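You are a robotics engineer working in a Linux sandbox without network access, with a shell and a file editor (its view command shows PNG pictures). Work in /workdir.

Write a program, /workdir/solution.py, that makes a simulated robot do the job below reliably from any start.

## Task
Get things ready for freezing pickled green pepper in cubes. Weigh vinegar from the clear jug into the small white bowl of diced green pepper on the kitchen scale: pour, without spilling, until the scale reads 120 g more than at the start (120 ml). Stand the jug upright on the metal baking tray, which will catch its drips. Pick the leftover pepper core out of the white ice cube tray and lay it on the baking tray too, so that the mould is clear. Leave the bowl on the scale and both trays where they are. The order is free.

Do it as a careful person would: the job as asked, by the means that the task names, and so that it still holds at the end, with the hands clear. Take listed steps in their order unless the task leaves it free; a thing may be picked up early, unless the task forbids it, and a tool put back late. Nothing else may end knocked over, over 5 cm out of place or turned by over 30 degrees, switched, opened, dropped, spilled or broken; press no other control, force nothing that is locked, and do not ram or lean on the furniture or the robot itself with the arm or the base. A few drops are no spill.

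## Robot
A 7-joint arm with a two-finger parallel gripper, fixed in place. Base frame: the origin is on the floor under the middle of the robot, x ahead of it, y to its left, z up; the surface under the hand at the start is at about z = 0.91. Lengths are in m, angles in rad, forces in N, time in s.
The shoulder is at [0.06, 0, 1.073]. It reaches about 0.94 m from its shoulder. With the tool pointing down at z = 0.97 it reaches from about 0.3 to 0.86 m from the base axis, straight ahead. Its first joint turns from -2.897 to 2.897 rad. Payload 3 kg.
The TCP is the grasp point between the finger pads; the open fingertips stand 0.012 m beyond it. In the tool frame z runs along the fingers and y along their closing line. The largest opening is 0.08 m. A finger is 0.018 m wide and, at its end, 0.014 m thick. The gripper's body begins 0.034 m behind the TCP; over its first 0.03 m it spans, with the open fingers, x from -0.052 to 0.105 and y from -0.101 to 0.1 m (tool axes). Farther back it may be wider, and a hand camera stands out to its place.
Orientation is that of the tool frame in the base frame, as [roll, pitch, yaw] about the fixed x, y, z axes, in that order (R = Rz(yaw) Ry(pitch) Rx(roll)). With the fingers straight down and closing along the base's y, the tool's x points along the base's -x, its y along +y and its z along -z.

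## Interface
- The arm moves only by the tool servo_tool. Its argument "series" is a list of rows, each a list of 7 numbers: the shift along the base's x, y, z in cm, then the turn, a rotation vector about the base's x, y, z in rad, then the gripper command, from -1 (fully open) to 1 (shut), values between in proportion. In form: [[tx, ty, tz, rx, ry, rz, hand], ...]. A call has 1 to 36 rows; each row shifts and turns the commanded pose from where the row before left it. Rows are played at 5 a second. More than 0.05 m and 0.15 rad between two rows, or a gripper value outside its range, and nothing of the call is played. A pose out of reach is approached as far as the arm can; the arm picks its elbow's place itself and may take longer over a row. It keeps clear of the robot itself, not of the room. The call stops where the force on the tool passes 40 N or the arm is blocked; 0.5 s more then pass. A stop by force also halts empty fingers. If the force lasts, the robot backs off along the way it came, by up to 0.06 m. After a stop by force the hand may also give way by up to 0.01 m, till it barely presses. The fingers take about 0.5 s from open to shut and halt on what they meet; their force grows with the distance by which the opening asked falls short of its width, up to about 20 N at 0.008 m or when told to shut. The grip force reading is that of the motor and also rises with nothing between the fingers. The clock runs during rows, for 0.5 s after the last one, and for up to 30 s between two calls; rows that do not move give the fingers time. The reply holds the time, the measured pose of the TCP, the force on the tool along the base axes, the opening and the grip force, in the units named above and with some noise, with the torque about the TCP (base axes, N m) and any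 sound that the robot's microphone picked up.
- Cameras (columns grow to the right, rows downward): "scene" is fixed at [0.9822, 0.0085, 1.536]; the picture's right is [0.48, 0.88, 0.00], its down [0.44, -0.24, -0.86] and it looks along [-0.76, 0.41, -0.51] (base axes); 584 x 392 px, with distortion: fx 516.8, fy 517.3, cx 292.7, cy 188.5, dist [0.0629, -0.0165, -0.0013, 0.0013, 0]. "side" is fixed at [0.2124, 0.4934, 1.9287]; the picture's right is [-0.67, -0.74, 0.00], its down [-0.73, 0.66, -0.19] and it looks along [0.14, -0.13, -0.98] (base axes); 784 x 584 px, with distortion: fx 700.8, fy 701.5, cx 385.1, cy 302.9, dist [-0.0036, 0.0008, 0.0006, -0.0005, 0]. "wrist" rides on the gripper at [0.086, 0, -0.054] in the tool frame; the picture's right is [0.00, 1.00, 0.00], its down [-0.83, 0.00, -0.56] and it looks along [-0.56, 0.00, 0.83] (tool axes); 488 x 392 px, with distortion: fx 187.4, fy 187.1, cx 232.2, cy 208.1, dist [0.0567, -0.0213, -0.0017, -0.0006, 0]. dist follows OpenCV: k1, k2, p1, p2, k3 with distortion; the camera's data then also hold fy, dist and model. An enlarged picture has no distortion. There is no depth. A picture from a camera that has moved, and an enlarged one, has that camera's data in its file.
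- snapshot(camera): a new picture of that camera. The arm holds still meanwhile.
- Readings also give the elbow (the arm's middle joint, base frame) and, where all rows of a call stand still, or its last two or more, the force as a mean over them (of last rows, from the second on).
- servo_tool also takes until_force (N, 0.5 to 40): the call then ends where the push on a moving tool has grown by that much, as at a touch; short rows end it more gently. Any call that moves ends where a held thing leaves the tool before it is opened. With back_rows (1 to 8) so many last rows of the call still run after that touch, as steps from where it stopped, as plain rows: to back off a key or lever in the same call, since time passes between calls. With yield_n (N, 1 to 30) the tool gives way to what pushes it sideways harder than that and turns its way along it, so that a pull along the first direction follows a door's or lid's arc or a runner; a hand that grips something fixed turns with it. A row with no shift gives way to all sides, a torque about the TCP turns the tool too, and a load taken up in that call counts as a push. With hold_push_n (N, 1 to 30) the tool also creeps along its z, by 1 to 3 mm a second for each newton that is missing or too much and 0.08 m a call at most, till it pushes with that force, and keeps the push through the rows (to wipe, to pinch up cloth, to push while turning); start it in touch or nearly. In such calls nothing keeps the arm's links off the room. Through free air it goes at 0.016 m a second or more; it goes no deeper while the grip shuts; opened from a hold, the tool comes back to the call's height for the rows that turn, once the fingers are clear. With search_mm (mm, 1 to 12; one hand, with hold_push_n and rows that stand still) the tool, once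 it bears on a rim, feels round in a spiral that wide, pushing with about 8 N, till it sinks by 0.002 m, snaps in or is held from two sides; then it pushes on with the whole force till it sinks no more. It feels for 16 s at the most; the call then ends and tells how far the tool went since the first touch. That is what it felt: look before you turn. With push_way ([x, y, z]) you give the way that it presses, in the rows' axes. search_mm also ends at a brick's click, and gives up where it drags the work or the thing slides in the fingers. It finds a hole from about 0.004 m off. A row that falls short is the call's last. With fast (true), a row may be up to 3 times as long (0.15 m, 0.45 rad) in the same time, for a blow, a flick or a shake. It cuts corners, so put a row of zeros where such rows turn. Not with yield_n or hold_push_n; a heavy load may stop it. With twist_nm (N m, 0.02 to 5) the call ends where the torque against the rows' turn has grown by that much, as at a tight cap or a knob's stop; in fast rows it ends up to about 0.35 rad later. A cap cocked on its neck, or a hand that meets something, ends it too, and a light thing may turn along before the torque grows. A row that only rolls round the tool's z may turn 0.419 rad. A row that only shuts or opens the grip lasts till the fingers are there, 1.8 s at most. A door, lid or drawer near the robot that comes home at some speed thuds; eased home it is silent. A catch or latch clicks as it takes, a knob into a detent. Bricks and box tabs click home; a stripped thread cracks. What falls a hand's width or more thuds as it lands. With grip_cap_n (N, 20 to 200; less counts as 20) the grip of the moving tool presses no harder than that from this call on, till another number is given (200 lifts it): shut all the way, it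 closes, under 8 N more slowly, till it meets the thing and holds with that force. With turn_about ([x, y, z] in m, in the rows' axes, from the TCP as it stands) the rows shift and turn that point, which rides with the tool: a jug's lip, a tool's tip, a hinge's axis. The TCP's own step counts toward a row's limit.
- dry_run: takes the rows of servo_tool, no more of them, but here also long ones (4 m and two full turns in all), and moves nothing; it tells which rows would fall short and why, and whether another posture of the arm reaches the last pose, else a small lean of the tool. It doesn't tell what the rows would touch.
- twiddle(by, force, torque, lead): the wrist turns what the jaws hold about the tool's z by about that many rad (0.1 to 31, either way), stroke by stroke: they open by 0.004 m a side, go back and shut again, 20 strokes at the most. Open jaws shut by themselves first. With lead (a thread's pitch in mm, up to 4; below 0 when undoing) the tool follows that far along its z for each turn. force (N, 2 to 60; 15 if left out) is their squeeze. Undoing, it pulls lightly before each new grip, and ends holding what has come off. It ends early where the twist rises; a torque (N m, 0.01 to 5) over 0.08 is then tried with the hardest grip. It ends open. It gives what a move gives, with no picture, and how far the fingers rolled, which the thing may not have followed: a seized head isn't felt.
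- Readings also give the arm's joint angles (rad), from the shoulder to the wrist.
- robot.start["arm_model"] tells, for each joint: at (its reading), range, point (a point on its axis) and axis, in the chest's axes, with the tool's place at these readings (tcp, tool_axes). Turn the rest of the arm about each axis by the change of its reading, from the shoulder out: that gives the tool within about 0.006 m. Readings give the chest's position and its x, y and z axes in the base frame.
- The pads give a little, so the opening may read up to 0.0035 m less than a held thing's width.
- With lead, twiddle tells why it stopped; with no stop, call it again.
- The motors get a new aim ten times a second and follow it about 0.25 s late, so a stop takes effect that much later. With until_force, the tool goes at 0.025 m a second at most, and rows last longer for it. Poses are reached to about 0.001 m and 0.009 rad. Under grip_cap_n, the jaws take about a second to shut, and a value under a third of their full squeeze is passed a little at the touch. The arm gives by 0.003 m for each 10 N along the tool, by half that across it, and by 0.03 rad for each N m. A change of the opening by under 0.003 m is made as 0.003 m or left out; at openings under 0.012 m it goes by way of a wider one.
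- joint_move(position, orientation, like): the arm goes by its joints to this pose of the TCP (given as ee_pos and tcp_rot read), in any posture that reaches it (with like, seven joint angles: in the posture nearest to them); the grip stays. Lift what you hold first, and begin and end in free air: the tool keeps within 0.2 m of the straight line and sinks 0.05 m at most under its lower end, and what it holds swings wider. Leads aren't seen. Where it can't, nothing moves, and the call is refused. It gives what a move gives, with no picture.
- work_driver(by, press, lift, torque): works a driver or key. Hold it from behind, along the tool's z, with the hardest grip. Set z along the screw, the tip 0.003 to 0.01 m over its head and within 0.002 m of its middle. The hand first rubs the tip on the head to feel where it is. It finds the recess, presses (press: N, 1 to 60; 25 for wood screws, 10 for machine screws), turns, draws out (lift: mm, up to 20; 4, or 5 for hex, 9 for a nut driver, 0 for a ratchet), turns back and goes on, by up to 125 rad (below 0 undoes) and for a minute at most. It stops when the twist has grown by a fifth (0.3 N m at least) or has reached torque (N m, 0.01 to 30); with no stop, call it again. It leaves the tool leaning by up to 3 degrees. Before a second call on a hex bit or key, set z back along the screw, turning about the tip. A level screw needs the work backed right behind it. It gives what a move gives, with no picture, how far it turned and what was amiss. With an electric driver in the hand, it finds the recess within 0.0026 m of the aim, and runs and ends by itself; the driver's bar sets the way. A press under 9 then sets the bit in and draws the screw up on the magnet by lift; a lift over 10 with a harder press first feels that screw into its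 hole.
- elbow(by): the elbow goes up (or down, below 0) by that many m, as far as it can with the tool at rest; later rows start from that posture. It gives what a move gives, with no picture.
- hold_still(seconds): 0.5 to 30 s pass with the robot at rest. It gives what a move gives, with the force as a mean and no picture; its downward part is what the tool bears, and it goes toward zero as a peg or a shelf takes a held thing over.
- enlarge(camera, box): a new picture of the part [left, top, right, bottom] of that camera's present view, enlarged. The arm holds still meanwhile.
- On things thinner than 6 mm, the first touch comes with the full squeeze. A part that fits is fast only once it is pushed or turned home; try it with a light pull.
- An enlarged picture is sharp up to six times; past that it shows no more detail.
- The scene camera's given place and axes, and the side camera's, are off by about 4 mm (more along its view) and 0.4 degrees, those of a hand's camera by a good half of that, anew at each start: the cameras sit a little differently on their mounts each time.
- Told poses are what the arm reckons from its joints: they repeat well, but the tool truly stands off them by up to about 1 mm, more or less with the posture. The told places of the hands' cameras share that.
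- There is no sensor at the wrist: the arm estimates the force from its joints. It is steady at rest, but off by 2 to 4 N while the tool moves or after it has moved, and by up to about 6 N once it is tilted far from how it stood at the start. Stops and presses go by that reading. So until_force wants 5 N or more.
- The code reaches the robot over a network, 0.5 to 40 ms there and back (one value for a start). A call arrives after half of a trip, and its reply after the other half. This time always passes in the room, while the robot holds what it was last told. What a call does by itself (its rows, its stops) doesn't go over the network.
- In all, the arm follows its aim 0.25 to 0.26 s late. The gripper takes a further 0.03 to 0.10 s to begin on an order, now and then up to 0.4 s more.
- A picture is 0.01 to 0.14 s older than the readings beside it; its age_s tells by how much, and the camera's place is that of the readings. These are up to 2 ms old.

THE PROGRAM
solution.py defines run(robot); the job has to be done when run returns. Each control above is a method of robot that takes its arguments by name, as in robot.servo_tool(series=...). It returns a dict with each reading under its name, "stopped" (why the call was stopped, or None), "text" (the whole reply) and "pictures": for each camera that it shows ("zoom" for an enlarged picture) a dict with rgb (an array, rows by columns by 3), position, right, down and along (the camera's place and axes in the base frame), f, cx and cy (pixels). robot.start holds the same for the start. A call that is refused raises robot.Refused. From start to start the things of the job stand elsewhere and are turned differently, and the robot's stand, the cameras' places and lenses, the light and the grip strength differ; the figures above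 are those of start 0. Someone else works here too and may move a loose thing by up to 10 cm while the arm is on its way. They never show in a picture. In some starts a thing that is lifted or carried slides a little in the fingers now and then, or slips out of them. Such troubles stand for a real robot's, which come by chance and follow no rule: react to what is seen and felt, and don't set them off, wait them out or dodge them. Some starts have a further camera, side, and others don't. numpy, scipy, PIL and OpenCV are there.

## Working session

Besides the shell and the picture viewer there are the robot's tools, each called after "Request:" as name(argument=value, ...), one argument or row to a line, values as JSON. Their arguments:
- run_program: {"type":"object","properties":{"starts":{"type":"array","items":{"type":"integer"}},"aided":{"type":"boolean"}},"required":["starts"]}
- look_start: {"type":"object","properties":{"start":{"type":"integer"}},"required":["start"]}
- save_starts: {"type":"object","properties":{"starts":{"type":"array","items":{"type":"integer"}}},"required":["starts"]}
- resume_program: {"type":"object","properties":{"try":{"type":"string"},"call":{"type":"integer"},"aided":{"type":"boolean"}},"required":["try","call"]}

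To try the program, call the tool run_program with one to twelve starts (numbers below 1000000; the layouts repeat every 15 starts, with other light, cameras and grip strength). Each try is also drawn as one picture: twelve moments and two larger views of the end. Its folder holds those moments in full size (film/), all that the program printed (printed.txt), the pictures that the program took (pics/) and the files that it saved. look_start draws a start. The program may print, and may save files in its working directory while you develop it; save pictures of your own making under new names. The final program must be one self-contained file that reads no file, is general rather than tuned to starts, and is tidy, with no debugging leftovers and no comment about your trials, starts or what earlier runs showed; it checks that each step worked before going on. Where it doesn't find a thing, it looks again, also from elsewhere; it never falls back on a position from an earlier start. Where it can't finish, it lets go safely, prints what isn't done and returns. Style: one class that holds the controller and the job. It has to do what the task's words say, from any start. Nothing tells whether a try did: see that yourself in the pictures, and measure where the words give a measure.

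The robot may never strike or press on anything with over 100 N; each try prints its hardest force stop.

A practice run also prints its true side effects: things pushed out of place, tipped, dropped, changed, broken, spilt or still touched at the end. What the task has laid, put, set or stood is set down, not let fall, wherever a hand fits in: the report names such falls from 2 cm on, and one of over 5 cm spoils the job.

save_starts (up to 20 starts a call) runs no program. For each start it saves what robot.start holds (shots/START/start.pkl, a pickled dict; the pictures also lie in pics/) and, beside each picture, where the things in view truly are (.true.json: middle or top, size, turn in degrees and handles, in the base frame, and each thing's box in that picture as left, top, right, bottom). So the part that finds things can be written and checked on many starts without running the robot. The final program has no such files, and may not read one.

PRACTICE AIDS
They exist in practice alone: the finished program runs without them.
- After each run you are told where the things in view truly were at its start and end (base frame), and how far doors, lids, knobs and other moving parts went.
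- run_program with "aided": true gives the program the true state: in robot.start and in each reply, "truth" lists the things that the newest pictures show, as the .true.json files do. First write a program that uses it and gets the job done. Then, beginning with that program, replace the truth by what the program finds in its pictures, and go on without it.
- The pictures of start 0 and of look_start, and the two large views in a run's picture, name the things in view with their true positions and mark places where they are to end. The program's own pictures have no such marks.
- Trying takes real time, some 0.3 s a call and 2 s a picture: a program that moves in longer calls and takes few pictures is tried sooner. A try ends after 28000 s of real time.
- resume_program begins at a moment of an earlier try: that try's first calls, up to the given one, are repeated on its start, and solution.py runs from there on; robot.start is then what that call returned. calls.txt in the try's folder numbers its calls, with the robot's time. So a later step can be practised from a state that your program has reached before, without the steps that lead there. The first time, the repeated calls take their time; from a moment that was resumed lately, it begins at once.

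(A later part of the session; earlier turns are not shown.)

```bash
cd /workdir; ls; wc -l sol.py aid.py
```

```text
aid.py
aid_v1.py
base.py
dev.py
exp.py
exp_core.py
exp_drop.py
exp_full.py
exp_grip.py
exp_inject.py
exp_lean.py
exp_lift.py
exp_peek.py
exp_probe.py
exp_slip.py
glyphs.py
glyphs2.py
ik.py
logs.py
mont.py
old
ov.py
ov2.py
per.py
per2.py
pics
runs
shots
show.sh
simpour.py
sol.py
sol_v1.py
solution.py
start0
t_bot.py
t_brown.py
t_coarse.py
t_fine.py
t_fing.py
t_hand.py
t_hold.py
t_jam.py
t_jug.py
t_jugfit.py
t_last.py
t_ocr.py
t_off.py
t_rep.py
t_tune.py
t_upd.py
t_view.py
t_wide.py
t_yaw.py
v
 1029 sol.py
  111 aid.py
 1140 total
```

```bash
cd /workdir; sed -n 1,380p sol.py
```

```text
"""Moves the pepper core to the baking tray, weighs vinegar into the bowl and stands the jug on the tray.

Places on the counter are complex numbers x + iy, headings are complex numbers of length 1, and heights
count from the counter. The hand's axes are the tool's turned over: z is up when the fingers point down.
"""
import cv2
import numpy as np
from scipy import fft, ndimage
from scipy.spatial.transform import Rotation

AMOUNT = 120
COUNTER = 0.91
UP = np.array([0.0, 0.0, 1.0])

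# Heights of the things, and of the hand on its ways.
TRAY_FLOOR, SCALE_TOP, MOULD_TOP, BOWL_RIM = 0.004, 0.018, 0.032, 0.084
CARRY_CORE, OVER_MOULD, OVER_JUG, CARRY_JUG, TRAVEL, OVERVIEW = 0.06, 0.084, 0.2, 0.232, 0.28, 0.39
# The corners of the hand's body, from the TCP.
HAND = np.array([-0.052 - 0.1j, -0.052 + 0.1j, 0.11 - 0.1j, 0.11 + 0.1j])
# The display's place on the scale, whose heading points away from the reader.
DISPLAY = -0.085
# Points of the jug, from the middle of its base, with x toward the spout.
HANDLE = np.array([-0.077, 0.0, 0.127])
LIP = np.array([0.073, 0.0, 0.143])
TOE = np.array([0.051, 0.0, 0.0])
# The height at which its wall is pinched, and the part of the tray in which it stands flat.
PINCH, JUG_ROOM = 0.133, (0.175, 0.085)

# The display's characters, 0 to 9 and g.
FONT = """
...--... ...--... ...--... ...--... ....---. .------. ...--... .------. ...--... ...--... ..---.--
.-###+-. ..+##-.. .-####-. .+####-. ...-##+. .######. .-+###-. +######- .+####-. .-###+-. .+###+#+
.##-+#+. .+###-.. -##++##. -##++##. ...+##+. -##----. .+#++##. -++++##- -##--##- -##-+#+. -#+..##+
-#+..+#- -+-+#-.. -+-..##- -+-..##- ..-#+#+. -#+..... -#+..--. ....-#+. -#+..+#- +#+..##- +#-..-#+
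-#+..+#- ...+#-.. ....-##. ....-##. .-#+-#+. -#++++-. -#+-+-.. ....+#-. -##--##. +#-..+#- +#-..-#+
+#-..+#- ...+#-.. ...-+#+. ..-##+-. .+#.-#+. -######. +#####+. ...-#+.. .-####-. -#+.-##- +#-..+#+
+#-..+#- ...+#-.. ..-##+.. ..-++#+. -#-.-#+. ---..+#- +#+..##- ...##... -##--#+. .+#####- -#+..##+
-#+..+#- ...+#-.. .-##-... .....+#- ##+++#++ .....+#+ -#+..+#- ..-#+... +#-..+#- ..---+#- .+###+#-
-#+..##. ...+#-.. .##-.... +#-..+#- ++++###+ -+-..+#- -#+..+#- ..+#-... +#-..+#- ---..##. ..--.-#-
.+#++#+. .++##++- +##++++- -##++##. ....-#-. -##++##. .+#++##. ..##.... -##--##. -##++#+. -++..+#-
..+##+.. -+++###- ++#####- .-+##+-. ....-#-. .-+##+-. ..+##+-. ..++.... .-###+-. .-###+.. .+####+.
........ ........ ........ ........ ........ ........ ........ ........ ........ ........ ...--...
"""
GLYPHS = [
    cv2.resize(np.float32([[".-+#".index(mark) for mark in row] for row in FONT.split()[k::11]]),
               (24, 36), interpolation=cv2.INTER_CUBIC)
    for k in range(11)
]


def point(place, height):
    """The point that stands so high over a place."""
    return np.stack(np.broadcast_arrays(np.real(place), np.imag(place), COUNTER + height), -1)


def plan(vector):
    """A point or direction as seen from above."""
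    return vector[..., 0] + 1j * vector[..., 1]


def unit(direction):
    return direction / np.abs(direction)


def spin(degrees):
    return np.exp(1j * np.radians(degrees))


def frame(heading=1, pitch=0.0, roll=0.0):
    """Axes whose x points along the heading and dips by the pitch (degrees)."""
    return Rotation.from_euler("ZXY", [np.angle(heading, deg=True), roll, pitch], degrees=True).as_matrix()


def square(centre, half, step, heading=1):
    """The places of a square grid, by rows and columns."""
    ticks = np.arange(-round(half / step), round(half / step) + 1) * step
    return centre + heading * (ticks[None] + 1j * ticks[:, None])


def combinations(*choices):
    return np.stack(np.meshgrid(*choices, indexing="ij"), -1).reshape(-1, len(choices))


def circle(radius, centre=0):
    return centre + radius * spin(np.linspace(-180, 180, 121))


def rounded(length, width, radius, centre=0):
    arc = radius * spin(np.linspace(0, 90, 16))
    corner = complex(length / 2 - radius, width / 2 - radius)
    line = np.r_[corner + arc, -corner.conjugate() + 1j * arc, -corner - arc, corner.conjugate() - 1j * arc]
    return centre + np.r_[line, line[0]]


def trace(lines, height, gap=0.003):
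    """Level lines cut into short segments: an array of (start or end, segment, xyz)."""
    segments = []
    for line in lines:
        run = np.r_[0, np.cumsum(np.abs(np.diff(line)))]
        even = np.interp(np.linspace(0, run[-1], int(run[-1] / gap) + 2), run, line)
        segments.append([even[:-1], even[1:]])
    return point(np.hstack(segments), height - COUNTER)


# Each thing's edges, level by level; the turn (degrees) after which it looks the same; the least fit that counts.
JUG_RIM = trace([circle(0.0586 + 0.0125 * np.exp(-(np.linspace(-180, 180, 121) / 19) ** 2))], 0.144)
JUG_HANDLE = trace([np.array([-0.062, -0.096, -0.096, -0.062]) + 0.0112j * np.array([1, 1, -1, -1])], 0.127, 0.0015)
CELLS = [rounded(0.0285, 0.038, 0.002, complex(0.0352 * k, y)) for k in range(-3, 4) for y in (-0.022, 0.022)]
SHAPES = {
    "jug": ([JUG_RIM, JUG_HANDLE], 360, 0.33),
    "bowl": ([trace([circle(0.079)], BOWL_RIM)], 1, 0.4),
    "scale": ([trace([rounded(0.22, 0.17, 0.02)], SCALE_TOP, 0.005),
               trace([rounded(0.024, 0.06, 0, DISPLAY), circle(0.009, DISPLAY - 0.055j)], SCALE_TOP),
               trace([circle(0.079, 0.02)], BOWL_RIM)], 360, 0.45),
    "mould": ([trace([rounded(0.27, 0.105, 0.013)], MOULD_TOP, 0.002), trace(CELLS, MOULD_TOP, 0.005)], 180, 0.4),
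    "tray": ([trace([rounded(0.298, 0.208, 0.022)], 0.018),
              trace([rounded(0.265, 0.175, 0.012)], TRAY_FLOOR, 0.006)], 180, 0.5),
}


def project(picture, points):
    offset = points - picture["position"]
    depth = np.maximum(offset @ picture["along"], 1e-3)
    x, y = offset @ picture["right"] / depth, offset @ picture["down"] / depth
    k1, k2, p1, p2, _ = picture.get("dist", np.zeros(5))
    r = np.minimum(x * x + y * y, 2.8)
    gain = 1 + k1 * r + k2 * r * r
    x, y = x * gain + 2 * p1 * x * y + p2 * (r + 2 * x * x), y * gain + p1 * (r + 2 * y * y) + 2 * p2 * x * y
    return np.stack([picture["cx"] + picture["f"] * x, picture["cy"] + picture.get("fy", picture["f"]) * y], -1)


def pixels_per_metre(picture, target):
    return picture["f"] / np.linalg.norm(target - picture["position"])


def top_view(picture, places, height):
    """The picture laid on a level grid of places, and which of them it shows."""
    points = point(places, height)
    pixels = project(picture, points).astype(np.float32)
    seen = (pixels > 1).all(-1) & (pixels < np.subtract(picture["rgb"].shape[1::-1], 2)).all(-1)
    cell = abs(places[0, 1] - places[0, 0]) * pixels_per_metre(picture, points.mean((0, 1)))
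    smooth = cv2.GaussianBlur(picture["rgb"].astype(np.float32), (0, 0), max(0.3, 0.4 * cell))
    return cv2.remap(smooth, pixels, None, cv2.INTER_LINEAR, borderMode=cv2.BORDER_REPLICATE), seen


def is_red(rgb):
    return rgb[..., 0] > 2 * rgb[..., 1:].max(-1) + 8


def is_green(rgb):
    return (rgb[..., 1] > 1.1 * rgb[..., 0] + 3) & (rgb[..., 1] > 1.4 * rgb[..., 2] + 3)


def vinegar_share(picture, place):
    """How much of a ring at the bottom of a jug that stands there looks brown."""
    places = square(place, 0.042, 0.002)
    view, seen = top_view(picture, places, 0.025)
    tint = np.median((picture["rgb"][..., 0] + 1.0) / (picture["rgb"][..., 2] + 1.0))
    return np.mean((seen & (view[..., 0] > 1.35 * tint * view[..., 2]))[abs(abs(places - place) - 0.036) < 0.003])


def edge_field(rgb, blur, spread, faint=None):
    """The direction of the edge at each pixel as a doubled angle, fading out below a faint contrast."""
    down, right = np.gradient(cv2.GaussianBlur(np.log(rgb.mean(-1, dtype=np.float32) + 20), (0, 0), blur))
    along = 1j * right - down
    faint = faint or 0.7 * np.median(np.abs(along)) + 1e-5
    return ndimage.gaussian_filter(along ** 2 / (np.abs(along) ** 2 + faint ** 2), spread)


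def edge_gauge(picture, target, tolerance):
    """A function that rates segments near a target: 1 on an edge of the picture, 0 where they are out of view."""
    scale = pixels_per_metre(picture, target)
    field = edge_field(picture["rgb"], max(0.8, 0.0004 * scale), max(0.8, tolerance * scale))

    def rate(segments):
        start, end = np.moveaxis(plan(project(picture, segments)), -2, 0)
        middle = (start + end) / 2
        edges = ndimage.map_coordinates(field, [middle.imag, middle.real], order=1)
        return (edges * unit(end - start + 1e-9).conj() ** 2).real

    return rate


def overall_fit(ratings):
    """One figure for a whole outline, in which its weaker half counts most."""
    seen = ratings[ratings != 0]
    if len(seen) < 0.55 * len(ratings):
        return 0.0
    weaker = np.sort(ndimage.uniform_filter1d(seen, 9))[:len(seen) // 2]
    return (seen.mean() + weaker.mean()) / 2 * np.sqrt(len(seen) / len(ratings))


def climb(rate, outline_at, start, steps):
    """Improves the figures that place an outline, in ever finer steps."""
    best, moves = np.array(start, float), combinations(*[(0, -step, step) for step in steps])
    for fraction in (1, 0.5, 0.25):
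        for _ in range(8):
            choice = rate(outline_at(best + fraction * moves)).mean(-1).argmax()
            best = best + fraction * moves[choice]
            if choice == 0:
                break
    return best


def scan(pictures, parts, near, reach, headings):
    """Rough (x, y, yaw) of the best matches of an outline around a place, by correlating top views."""
    step = 0.003 if reach < 0.2 else 0.005
    margin = int(max(np.abs(plan(part)).max() for part in parts) / step) + 2
    places = square(near, reach + margin * step, step)
    size, inner = (fft.next_fast_len(len(places)),) * 2, (slice(margin, len(places) - margin),) * 2
    spectra = []
    for part in parts:
        views = [top_view(picture, places, part[0, 0, 2]) for picture in pictures]
        spectra.append(fft.fft2(sum(edge_field(view, 0.7, 0.6, 0.025) * seen for view, seen in views), size))
    maps = []
    for heading in headings:
        total = 0
        for part, spectrum in zip(parts, spectra):
            start, end = plan(part) * heading / step
            pattern = np.zeros(size, np.complex64)
            cells = np.round([start.imag, start.real]).astype(int)
            np.add.at(pattern, tuple(cells), unit(end - start) ** 2)
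            total = total + spectrum * fft.fft2(pattern).conj()
        maps.append(fft.ifft2(total).real[inner])
    maps, found = np.array(maps), []
    best = maps.max(0)
    peaks = np.argwhere(best == ndimage.maximum_filter(best, 7))
    for row, column in peaks[np.argsort(-best[tuple(peaks.T)])[:8]]:
        place = places[inner][row, column]
        by_heading = maps[:, max(row - 1, 0):row + 2, max(column - 1, 0):column + 2].max((1, 2))
        tops = np.flatnonzero(by_heading == ndimage.maximum_filter1d(by_heading, 5, mode="wrap"))
        found += [(place.real, place.imag, np.angle(headings[k])) for k in tops[np.argsort(-by_heading[tops])[:2]]]
    return found


class Job:
    """The arm's controller and the steps of the job. A step that fails raises RuntimeError."""

    def __init__(self, robot):
        self.robot = robot
        self.state = robot.start
        self.cameras = dict(robot.start["pictures"])
        self.shoulder = plan(np.array(robot.start["chest position"])) + 0.06
        self.wrist_range = robot.start["arm_model"]["range"][6]
        position, axes = self.pose()
        wrist = self.cameras["wrist"]
        self.mount = {key: wrist[key] @ axes for key in ("right", "down", "along")}
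        self.mount["position"] = (wrist["position"] - position) @ axes
        self.opening = 0.08
        self.places, self.headings = {}, {}
        self.held = self.good_place = None
        # The grips tried on the core, and how far behind the middle of the jug its handle is taken.
        self.core_grips, self.handle_reach = [], 0.078
        # How the jug hangs in the hand: its pitch (degrees), and how far its handle is ahead, above and beside.
        self.hold = np.zeros(4)
        # The hand's pitch and pose as last aimed at while pouring, and the jug's tilt at which vinegar ran.
        self.pitch, self.aim, self.brink = 0.0, None, 55.0
        self.goal = self.grams = None

    # Moving the arm

    def pose(self):
        axes = Rotation.from_euler("xyz", self.state["tcp_rot"]).as_matrix() * [1, -1, -1]
        return np.array(self.state["ee_pos"]), axes

    def row(self, shift=(0, 0, 0), turn=(0, 0, 0)):
        return [*(100 * float(x) for x in shift), *(float(x) for x in turn), float(1 - self.opening / 0.04)]

    def steps(self, shift, turn, speed, turn_speed):
        count = int(5 * max(np.linalg.norm(shift) / speed, np.linalg.norm(turn) / turn_speed)) + 1
        return [self.row(shift / count, turn / count)] * count

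    def play(self, rows, **options):
        """Plays rows of any number. Only a touch that was asked for may end them early."""
        target = self.pose()[0] + np.sum(rows, 0)[:3] / 100
        for first in range(0, len(rows), 36):
            self.state = self.robot.servo_tool(series=rows[first:first + 36], **options)
            if self.state["stopped"] and "until_force" in options:
                return
            if self.state["stopped"]:
                raise RuntimeError(self.state["stopped"])
        if not options and np.linalg.norm(self.pose()[0] - target) > 0.01:
            raise RuntimeError("the arm fell short")

    def move(self, position=None, axes=None, speed=0.2, turn_speed=0.6, **options):
        """Goes straight to a pose, at no more than so many m and rad a second, and keeps the elbow up."""
        start, start_axes = self.pose()
        shift = np.zeros(3) if position is None else position - start
        turn = np.zeros(3) if axes is None else Rotation.from_matrix(axes @ start_axes.T).as_rotvec()
        if np.linalg.norm(shift) > 0.001 or np.linalg.norm(turn) > 0.01:
            self.play(self.steps(shift, turn, speed, turn_speed), **options)
        if not options and abs(np.sin(self.state["joint angles"][1:3]).prod()) > 0.3:
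            self.state = self.robot.elbow(by=0.2)

    def descend(self, place, height):
        """Feels its way down around a thing, and must get all the way."""
        self.move(point(place, height), until_force=10)
        if np.linalg.norm(self.pose()[0] - point(place, height)) > 0.004:
            raise RuntimeError("something is in the fingers' way")

    def set_opening(self, opening, **options):
        self.opening = opening
        self.state = self.robot.servo_tool(series=[self.row()] * 2, **options)

    def wrist_angle(self, place, heading):
        """About where the last joint stands when the upright hand has this place and heading."""
        middle = np.mean(self.wrist_range)
        return middle + np.angle((self.shoulder - place) / heading * np.exp(-1j * middle))

    def swing_angle(self, place, heading):
        """The turn about the vertical that leads to a heading without running the last joint into its stop."""
        start, axes = self.pose()
        bearing = np.angle((place - self.shoulder) / (plan(start) - self.shoulder))
        rough = self.state["joint angles"][6] - self.wrist_angle(place, heading) + bearing
        return rough + np.angle(heading / plan(axes[:, 0]) * np.exp(-1j * rough))

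    def swing(self, position, heading, speed=0.2):
        self.play(self.steps(position - self.pose()[0], UP * self.swing_angle(plan(position), heading), speed, 0.7))

    def drawn_in(self, place):
        """The nearest place that the upright hand reaches with ease."""
        return self.shoulder + unit(place - self.shoulder) * np.clip(abs(place - self.shoulder), 0.3, 0.68)

    def sheltered(self, place):
        """A place nearby where the hand can turn: clear of the robot, and not past the scale, where walls may be."""
        origin, facing = self.places["scale"], self.headings["scale"]
        local, shoulder = (self.drawn_in(place) - origin) / facing, (self.shoulder - origin) / facing
        side = min(local.imag, 0)
        nearest = shoulder.real + np.sqrt(max(0.4 ** 2 - (side - shoulder.imag) ** 2, 0))
        return origin + facing * complex(np.clip(local.real, nearest, -0.02), side)

    def rise(self):
        """Brings the empty hand up to travelling height, fingers down."""
        position, axes = self.pose()
        if position[2] < COUNTER + OVER_JUG - 0.02:
            self.move(point(plan(position), OVER_JUG - 0.01))
        if position[2] < COUNTER + TRAVEL - 0.005 or axes[2, 2] < 0.999:
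            self.move(point(self.drawn_in(plan(position)), TRAVEL), frame(plan(axes[:, 0])))

    def travel(self, place, heading, height):
        """Takes the empty hand over the top of everything to above a place."""
        self.rise()
        level = max(height, TRAVEL)
        if abs(self.swing_angle(place, heading)) > 0.2:
            self.move(point(self.sheltered(plan(self.pose()[0])), TRAVEL))
            self.swing(point(self.sheltered(place), level), heading)
        self.move(point(self.drawn_in(place), level), frame(heading))
        self.move(point(place, height), frame(heading))

    def gap_to(self, name, place, heading):
        """How far the body of the upright hand stays from the middle of a thing."""
        local = (self.places.get(name, self.shoulder + 9) - place) / heading
        return np.hypot(np.maximum(abs(local.real - 0.034) - 0.086, 0), np.maximum(abs(local.imag) - 0.1, 0))

    def has_room(self, place, heading):
        """Whether the upright hand, working low at this place, stays off its joint stops, the wall and the bottle."""
        low, high = self.wrist_range
        return (low + 0.25 < self.wrist_angle(place, heading) < high - 0.25
                and ((place + heading * HAND - self.places["scale"]) / self.headings["scale"]).real.max() < 0.135
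                and self.gap_to("bottle", place, heading) > 0.042)

    def reaches(self, place, heading, *heights):
        """Whether the upright hand gets to each of these heights over a place."""
        shifts = np.diff([self.pose()[0], *(point(place, height) for height in heights)], axis=0)
        rows = [self.row(shifts[0], UP * self.swing_angle(place, heading)), *map(self.row, shifts[1:])]
        return self.robot.dry_run(series=rows)["text"].startswith("every row is in reach")

    # Looking

    def snapshot(self, camera):
        return self.robot.snapshot(camera=camera)["pictures"][camera]

    def enlarge(self, camera, points):
        """An enlarged picture that spans the points, or the whole view if they lie outside it."""
        view = dict(self.cameras[camera])
        if camera == "wrist":
            position, axes = self.pose()
            view.update({key: axes @ vector for key, vector in self.mount.items()})
            view["position"] += position
        pixels = np.clip(project(view, points).reshape(-1, 2), 0, view["rgb"].shape[1::-1])
```

```bash
cd /workdir; sed -n 380,720p sol.py
```

```text
        pixels = np.clip(project(view, points).reshape(-1, 2), 0, view["rgb"].shape[1::-1])
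        low, high = pixels.min(0), pixels.max(0)
        if (high - low).min() < 12:
            return self.snapshot(camera)
        return self.robot.enlarge(camera=camera, box=[int(x) for x in (*low, *high)])["pictures"]["zoom"]

    def close_up(self, camera, place, height, radius):
        return self.enlarge(camera, point(circle(radius, place), height))

    def lies_on(self, name, place, length, width):
        local = (place - self.places[name]) / self.headings[name]
        return (abs(local.real) < length / 2) & (abs(local.imag) < width / 2)

    def floor_at(self, place):
        if self.lies_on("mould", place, 0.27, 0.105):
            return MOULD_TOP
        return TRAY_FLOOR if self.lies_on("tray", place, 0.3, 0.21) else 0.0

    def highest_edge(self, places):
        """The height of the highest thing that a finger would land on at or right by these places."""
        rim = self.lies_on("tray", places, 0.306, 0.216) & ~self.lies_on("tray", places, 0.265, 0.175)
        low = rim | self.lies_on("scale", places, 0.226, 0.176)
        return np.max(np.select([self.lies_on("mould", places, 0.278, 0.113), low], [MOULD_TOP, SCALE_TOP]))

    def matches(self, name, pictures, near, reach, heading=None):
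        """The (fit, place, heading) at which a thing's outline may lie, the best first."""
        parts, period, _ = SHAPES[name]
        if name == "jug":
            parts = [part + UP * min(self.floor_at(near), TRAY_FLOOR) for part in parts]
        outline = np.hstack(parts)
        headings = spin(np.arange(0, period, 5)) if heading is None else heading * spin(np.arange(-10, 11, 5))
        turns = np.outer(np.radians(np.arange(0, period if heading is None else 1, 3)), (0, 0, 1))

        def outline_at(poses):
            x, y, yaw = poses.T[..., None, None]
            return point(x + 1j * y + plan(outline) * np.exp(1j * yaw), outline[..., 2])

        target = point(near, outline[0, 0, 2])
        gauges = [[edge_gauge(picture, target, tolerance) for tolerance in (0.002, 0.0006)] for picture in pictures]
        found = []
        for start in scan(pictures, parts, near, reach, headings):
            fits = []
            for rough, fine in gauges:
                pose = climb(rough, outline_at, start, (0.003, 0.003, 0.04))
                pose = climb(fine, outline_at, pose, (0.001, 0.001, 0.015))
                turn = turns[fine(outline_at(pose + turns)).mean(-1).argmax()]
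                pose = climb(fine, outline_at, pose + turn, (0.001, 0.001, 0.015))
                fits.append(overall_fit(fine(outline_at(pose[None]))[0]))
            place = complex(*pose[:2])
            if name != "jug" or abs(place - self.places["scale"]) > 0.1 and abs(place - self.middle()) < 0.45:
                found.append((np.mean(fits), place, np.exp(1j * pose[2])))
        return sorted(found, key=lambda match: -match[0])

    def accept(self, name, matches, least=None):
        """Notes the best match as the thing's place, if it fits well enough."""
        fit, place, heading = max(matches, key=lambda match: match[0], default=(0, 0, 0))
        if fit <= (least or SHAPES[name][2]):
            return False
        self.places[name], self.headings[name] = place, heading
        return True

    def sightings(self, name, place, camera="wrist", reach=0.12, heading=None):
        """The matches of a thing in a close-up of what lies around a place."""
        outline = np.hstack(SHAPES[name][0])
        picture = self.close_up(camera, place, outline[0, 0, 2], np.abs(plan(outline)).max() + 0.7 * reach)
        return [match for match in self.matches(name, [picture], place, reach, heading)
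                if name != "jug" or vinegar_share(picture, match[1]) > 0.15]

    def update(self, name, camera="wrist"):
        """Looks for a thing around the place where it was last seen; tells whether it is there."""
        return self.accept(name, self.sightings(name, self.places[name], camera))

    def find_again(self, name):
        """Finds a thing anew without moving the arm. A far camera is believed only if it shows a real move."""
        known = self.places[name]
        for camera in self.camera_order():
            if self.update(name, camera):
                if camera != "wrist" and abs(self.places[name] - known) < 0.015:
                    self.places[name] = known
                return
        raise RuntimeError(f"no camera shows the {name}")

    def camera_order(self):
        return sorted(self.cameras, key=lambda camera: camera != "wrist")

    def hover(self, place, height=TRAVEL):
        """Holds the open hand so that its camera looks down at a place from the robot's side."""
        self.opening = 0.08
        self.travel(self.sheltered(place), -self.headings["scale"], height)

    def middle(self):
        return (2 * self.places["tray"] + self.places["mould"] + self.places["scale"]) / 4

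    def lookouts(self):
        """Takes the hand to one high place over the counter after another."""
        for offset in (-0.03 - 0.04j, 0.12 - 0.14j, 0.1 + 0.1j, -0.08 - 0.2j, -0.1 + 0.1j):
            self.hover(self.middle() + offset * self.headings["scale"], OVERVIEW)
            yield

    def locate(self, name):
        """Finds a thing from right above it: where it was last seen, or else where other views suggest."""
        def leads():
            if name in self.places:
                yield self.places[name]
            hints = []
            for _ in self.lookouts():
                wide = self.matches(name, [self.snapshot("scene"), self.snapshot("wrist")], self.middle(), 0.45)[:4]
                yield from (place for fit, place, _ in wide if fit > SHAPES[name][2])
                hints += wide
            yield from (place for _, place, _ in sorted(hints, key=lambda match: -match[0])[:12])

        tried = []
        for place in leads():
            if any(abs(place - earlier) < 0.02 for earlier in tried):
                continue
            tried.append(place)
            found = []
            for offset in (0, 0.07 + 0.07j, 0.07 - 0.07j):
                self.hover(place + offset * self.headings["scale"], TRAVEL if name == "jug" else TRAVEL + 0.06)
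                found += self.sightings(name, place)
                if not found or any(fit > 0.4 for fit, _, _ in found):
                    break
            if self.accept(name, found):
                return
        raise RuntimeError(f"the {name} is not to be seen")

    def find_bottle(self):
        """Notes where the tall red bottle stands, which the hand has to keep away from."""
        places, votes = square(self.middle(), 0.6, 0.005), 0
        for picture in (*self.cameras.values(), *map(self.snapshot, self.cameras)):
            for height in np.arange(-0.095, 0.24, 0.01):
                view, seen = top_view(picture, places, height)
                weight = np.interp(height, (-0.05, 0, 0.1, 0.17, 0.19), (-1, 1, 1, 2, -2))
                votes = votes + weight * (is_red(view) & seen)
        votes = ndimage.gaussian_filter(votes, 2)
        if votes.max() > 10:
            self.places["bottle"] = places.flat[votes.argmax()]

    def find_core(self, picture, near, reach):
        """The place and axis of a red collar that has a green stem by it or lies where it is expected, or None."""
        height = self.floor_at(near) + 0.018
        for _ in range(2):
            places = square(near, reach, 0.001)
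            view, seen = top_view(picture, places, height)
            red = cv2.morphologyEx(np.uint8(is_red(view) & seen), cv2.MORPH_CLOSE, np.ones((5, 5)))
            green, collars = places[is_green(view) & seen], []
            for contour in cv2.findContours(red, cv2.RETR_EXTERNAL, cv2.CHAIN_APPROX_NONE)[0]:
                hull = cv2.moments(cv2.convexHull(contour))
                if 150 < hull["m00"] < 2600:
                    place = places[0, 0] + 0.001 * complex(hull["m10"], hull["m01"]) / hull["m00"]
                    across = np.sqrt(complex(hull["mu20"] - hull["mu02"], 2 * hull["mu11"]) + 1e-9)
                    expected = abs(place - near) < 0.025 or self.floor_at(place) == MOULD_TOP
                    collars.append((np.sum(np.abs(green - place) < 0.04) + 25 * expected, place, 1j * unit(across)))
            evidence, near, axis = max(collars, key=lambda collar: collar[0], default=(0, 0, 0))
            if evidence < 25:
                return None
            height, reach = self.floor_at(near) + 0.018, 0.06
        self.places["core"] = near
        return near, axis

    def locate_core(self):
        """Finds the core from right above it, and returns its place and axis."""
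        def leads():
            yield self.places.get("core", self.places["mould"])
            for _ in self.lookouts():
                for camera in self.camera_order():
                    found = self.find_core(self.snapshot(camera), self.middle(), 0.5)
                    if found:
                        yield found[0]

        for place in leads():
            for _ in range(3):
                self.hover(place + 0.06 * self.headings["scale"])
                found = self.find_core(self.close_up("wrist", place, MOULD_TOP, 0.17), place, 0.2)
                if not found:
                    break
                if abs(found[0] - place) < 0.04:
                    return found
                place = found[0]
        raise RuntimeError("the core is not to be seen")

    def read_digits(self, picture):
        """The number of grams that the display shows, or None."""
        facing = self.headings["scale"]
        for count, spacing in ((3, 0.0111), (2, 0.012), (1, 0.012)):
            places = square(self.places["scale"] + facing * DISPLAY, 0.052, spacing / 24, -1j * facing)
            ink = -cv2.GaussianBlur(top_view(picture, places, SCALE_TOP)[0].mean(-1)[::-1], (0, 0), 0.8)
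            *digits, letter = (cv2.matchTemplate(ink, glyph, cv2.TM_CCOEFF_NORMED) for glyph in GLYPHS)
            letter[:11] = letter[:, :len(letter) // 2] = 0
            row, column = np.unravel_index(letter.argmax(), letter.shape)
            cells = np.array([[fits[row - 11:row - 4, max(left - 3, 0):max(left + 4, 1)].max() for fits in digits]
                              for left in column - 36 - 24 * np.arange(count + 1)])
            if letter.max() > 0.7 and cells[:-1].max(1).min() > 0.75 and cells[-1].max() < 0.6:
                return int(cells[:-1].argmax(1) @ 10 ** np.arange(count))
        return None

    def read_scale(self):
        """The first reading that a camera gives and that agrees with the last one, or None."""
        for camera in self.camera_order():
            display = self.places["scale"] + self.headings["scale"] * DISPLAY
            grams = self.read_digits(self.close_up(camera, display, SCALE_TOP, 0.05))
            if grams is not None and (self.grams is None or -15 < grams - self.grams < 45):
                return grams
        return None

    def settle(self):
        """Waits till the scale reads the same twice."""
        last = None
        for attempt in range(8):
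            self.state = self.robot.hold_still(seconds=0.5)
            grams = self.read_scale()
            if grams is None and attempt % 2:
                self.find_again("scale")
            if grams is not None and last is not None and abs(grams - last) <= attempt // 3:
                self.grams = grams
                return
            last = grams
        raise RuntimeError("the scale gives no steady reading")

    def survey(self):
        """Finds the scale and the trays, first roughly and then from close by."""
        pictures = list(self.cameras.values())
        for bearing in (0, -25, 25, -50, None):
            for name in {"scale", "mould", "tray"} - set(self.places):
                self.accept(name, [match for picture in pictures
                                   for match in self.matches(name, [picture], self.shoulder + 0.2, 0.85)])
            if len(self.places) >= 3:
                break
            if bearing is None:
                raise RuntimeError("the scale or a tray is not to be seen")
            self.move(point(self.shoulder + 0.32 * spin(bearing), OVERVIEW), until_force=10)
            pictures = [self.snapshot(camera) for camera in self.cameras]
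        next(self.lookouts())
        for name in [name for name in ("scale", "mould", "tray") if not self.update(name)]:
            self.locate(name)
        self.places["bowl"] = self.places["scale"] + 0.02 * self.headings["scale"]
        self.accept("jug", self.matches("jug", [self.snapshot("scene"), self.snapshot("wrist")], self.middle(), 0.45))

    # The core

    def core_spot(self, heading):
        """A place at an end of the tray, not so near the shoulder that the elbow must swing out, nor near the jug."""
        x, y = combinations(np.linspace(-0.085, 0.085, 18), np.linspace(-0.03, 0.03, 7)).T
        spots = self.places["tray"] + self.headings["tray"] * (x + 1j * y)
        cramped = np.maximum(0.335 - abs(spots - self.shoulder), 0)
        crowded = np.maximum(0.11 - self.gap_to("jug", spots, heading), 0)
        awkward = 0.3 * abs(y) - abs(x) + 0.02 * abs(spots - self.places["mould"])
        return spots[np.argmin(20 * cramped + 5 * crowded + awkward)]

    def jug_spot(self):
        """The place on the tray at the other end from the core."""
        spots = self.places["tray"] + self.headings["tray"] * np.array([-0.06, 0.06])
        return spots[np.argmax(abs(spots - self.places.get("core", self.shoulder)))]

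    def plan_core_grip(self, core, axis):
        """A grip on the core with room for the fingers and the hand: across it if possible, and not one that failed."""
        choices, floor, facing = [], self.floor_at(core), self.headings["scale"]
        shifts = np.linspace(-0.008, 0.008, 5)
        for angle, depth, ahead, aside in combinations(np.arange(0, 360, 30), (0.018, 0.0145), shifts, shifts):
            heading, skew, shift = axis * spin(angle), spin(angle).imag ** 2, complex(ahead, aside)
            place, opening, kind = core + heading * shift, 0.064 + 0.016 * skew, (angle % 180, depth)
            finger = rounded(0.018, 0.014, 0.001, 1j * (opening / 2 + 0.007))
            height = max(floor + depth, self.highest_edge(place + heading * np.r_[finger, -finger]) + 0.014)
            past_scale = max(((place + heading * HAND - self.places["scale"]) / facing).imag.max() - 0.205, 0)
            cramped = past_scale + 0.004 * (heading / facing).real + (not self.has_room(place, heading))
            unsure = abs(height - floor - 0.018) + 0.01 * skew + 0.3 * abs(shift) + 0.008 * self.core_grips.count(kind)
            choices.append((cramped + unsure, kind, (place, heading, height, opening)))
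        _, kind, grip = min(choices, key=lambda choice: choice[0])
        self.core_grips.append(kind)
        return grip

    def pick_core(self):
        core, axis = self.locate_core()
        self.update("mould")
        place, heading, height, self.opening = self.plan_core_grip(core, axis)
        self.travel(place, heading, height + 0.07)
        found = self.find_core(self.close_up("wrist", core, height, 0.06), core, 0.06)
        if not found or abs(found[0] - core) > 0.018:
            raise RuntimeError("the core has moved")
        self.move(point(place, height + 0.04))
        self.descend(place, height)
        # The core is soft: close in small steps, and stop at the first firm touch.
        self.opening -= 0.011
        while self.state["gripper_force"] < 5 and self.opening > 0.012:
            self.set_opening(self.opening - 0.0032, grip_cap_n=20)
        self.held = "core"
        self.move(point(place, self.carrying_height(place)), speed=0.05)
        if not self.holds_something():
            raise RuntimeError("the core did not come up")

    def holds_something(self):
        return self.state["width"] > 0.008 and self.state["gripper_force"] > 2

    def carrying_height(self, places):
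        """High over the mould, so that the core does not catch in it, and low elsewhere."""
        local = (places - self.places["mould"]) / self.headings["mould"]
        outside = np.maximum(abs(local.real) - 0.135, abs(local.imag) - 0.052)
        return np.interp(outside, (0.01, 0.045), (OVER_MOULD, CARRY_CORE))

    def lay_core(self):
        position, axes = self.pose()
        spot = self.core_spot(plan(axes[:, 0]))
        way = np.linspace(plan(position), spot, int(abs(spot - plan(position)) / 0.022) + 2)[1:]
        path = [position, *point(way, self.carrying_height(way)), point(spot, TRAY_FLOOR + 0.044)]
        self.play([self.row(shift) for shift in np.diff(path, axis=0)])
        if not self.holds_something():
            raise RuntimeError("the core slipped out")
        self.places["core"] = spot
        self.release_here(TRAY_FLOOR + 0.016)

    def release_here(self, lowest):
        """Lowers the hand till what it holds touches down, and opens it."""
        self.move(point(plan(self.pose()[0]), lowest), speed=0.02, until_force=5)
        self.set_opening(min(self.state["width"] + 0.024, 0.08))
        self.held = None
        self.rise()

    def core_is_on_tray(self):
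        place, _ = self.locate_core()
        self.update("tray")
        return self.lies_on("tray", place, 0.24, 0.15) and abs(place - self.jug_spot()) > 0.1

    def clear_mould(self):
        self.find_again("tray")
        self.pick_core()
        self.lay_core()
        if not self.core_is_on_tray():
            raise RuntimeError("the core lies off the tray")

    # The jug

    def handle_pose(self, angle=0, shift=0):
        """The place and heading of the hand on the jug's handle, were the jug turned and shifted by so much."""
        spout = self.headings["jug"] * spin(angle)
        return self.places["jug"] + shift - spout * self.handle_reach, spout

    def rim_pose(self, bearing, side, angle=0, shift=0):
        """The same for a pinch on its rim, at a bearing from the spout."""
        outward = self.headings["jug"] * spin(bearing + angle)
        return self.places["jug"] + shift + 0.057 * outward, 1j * side * outward
```

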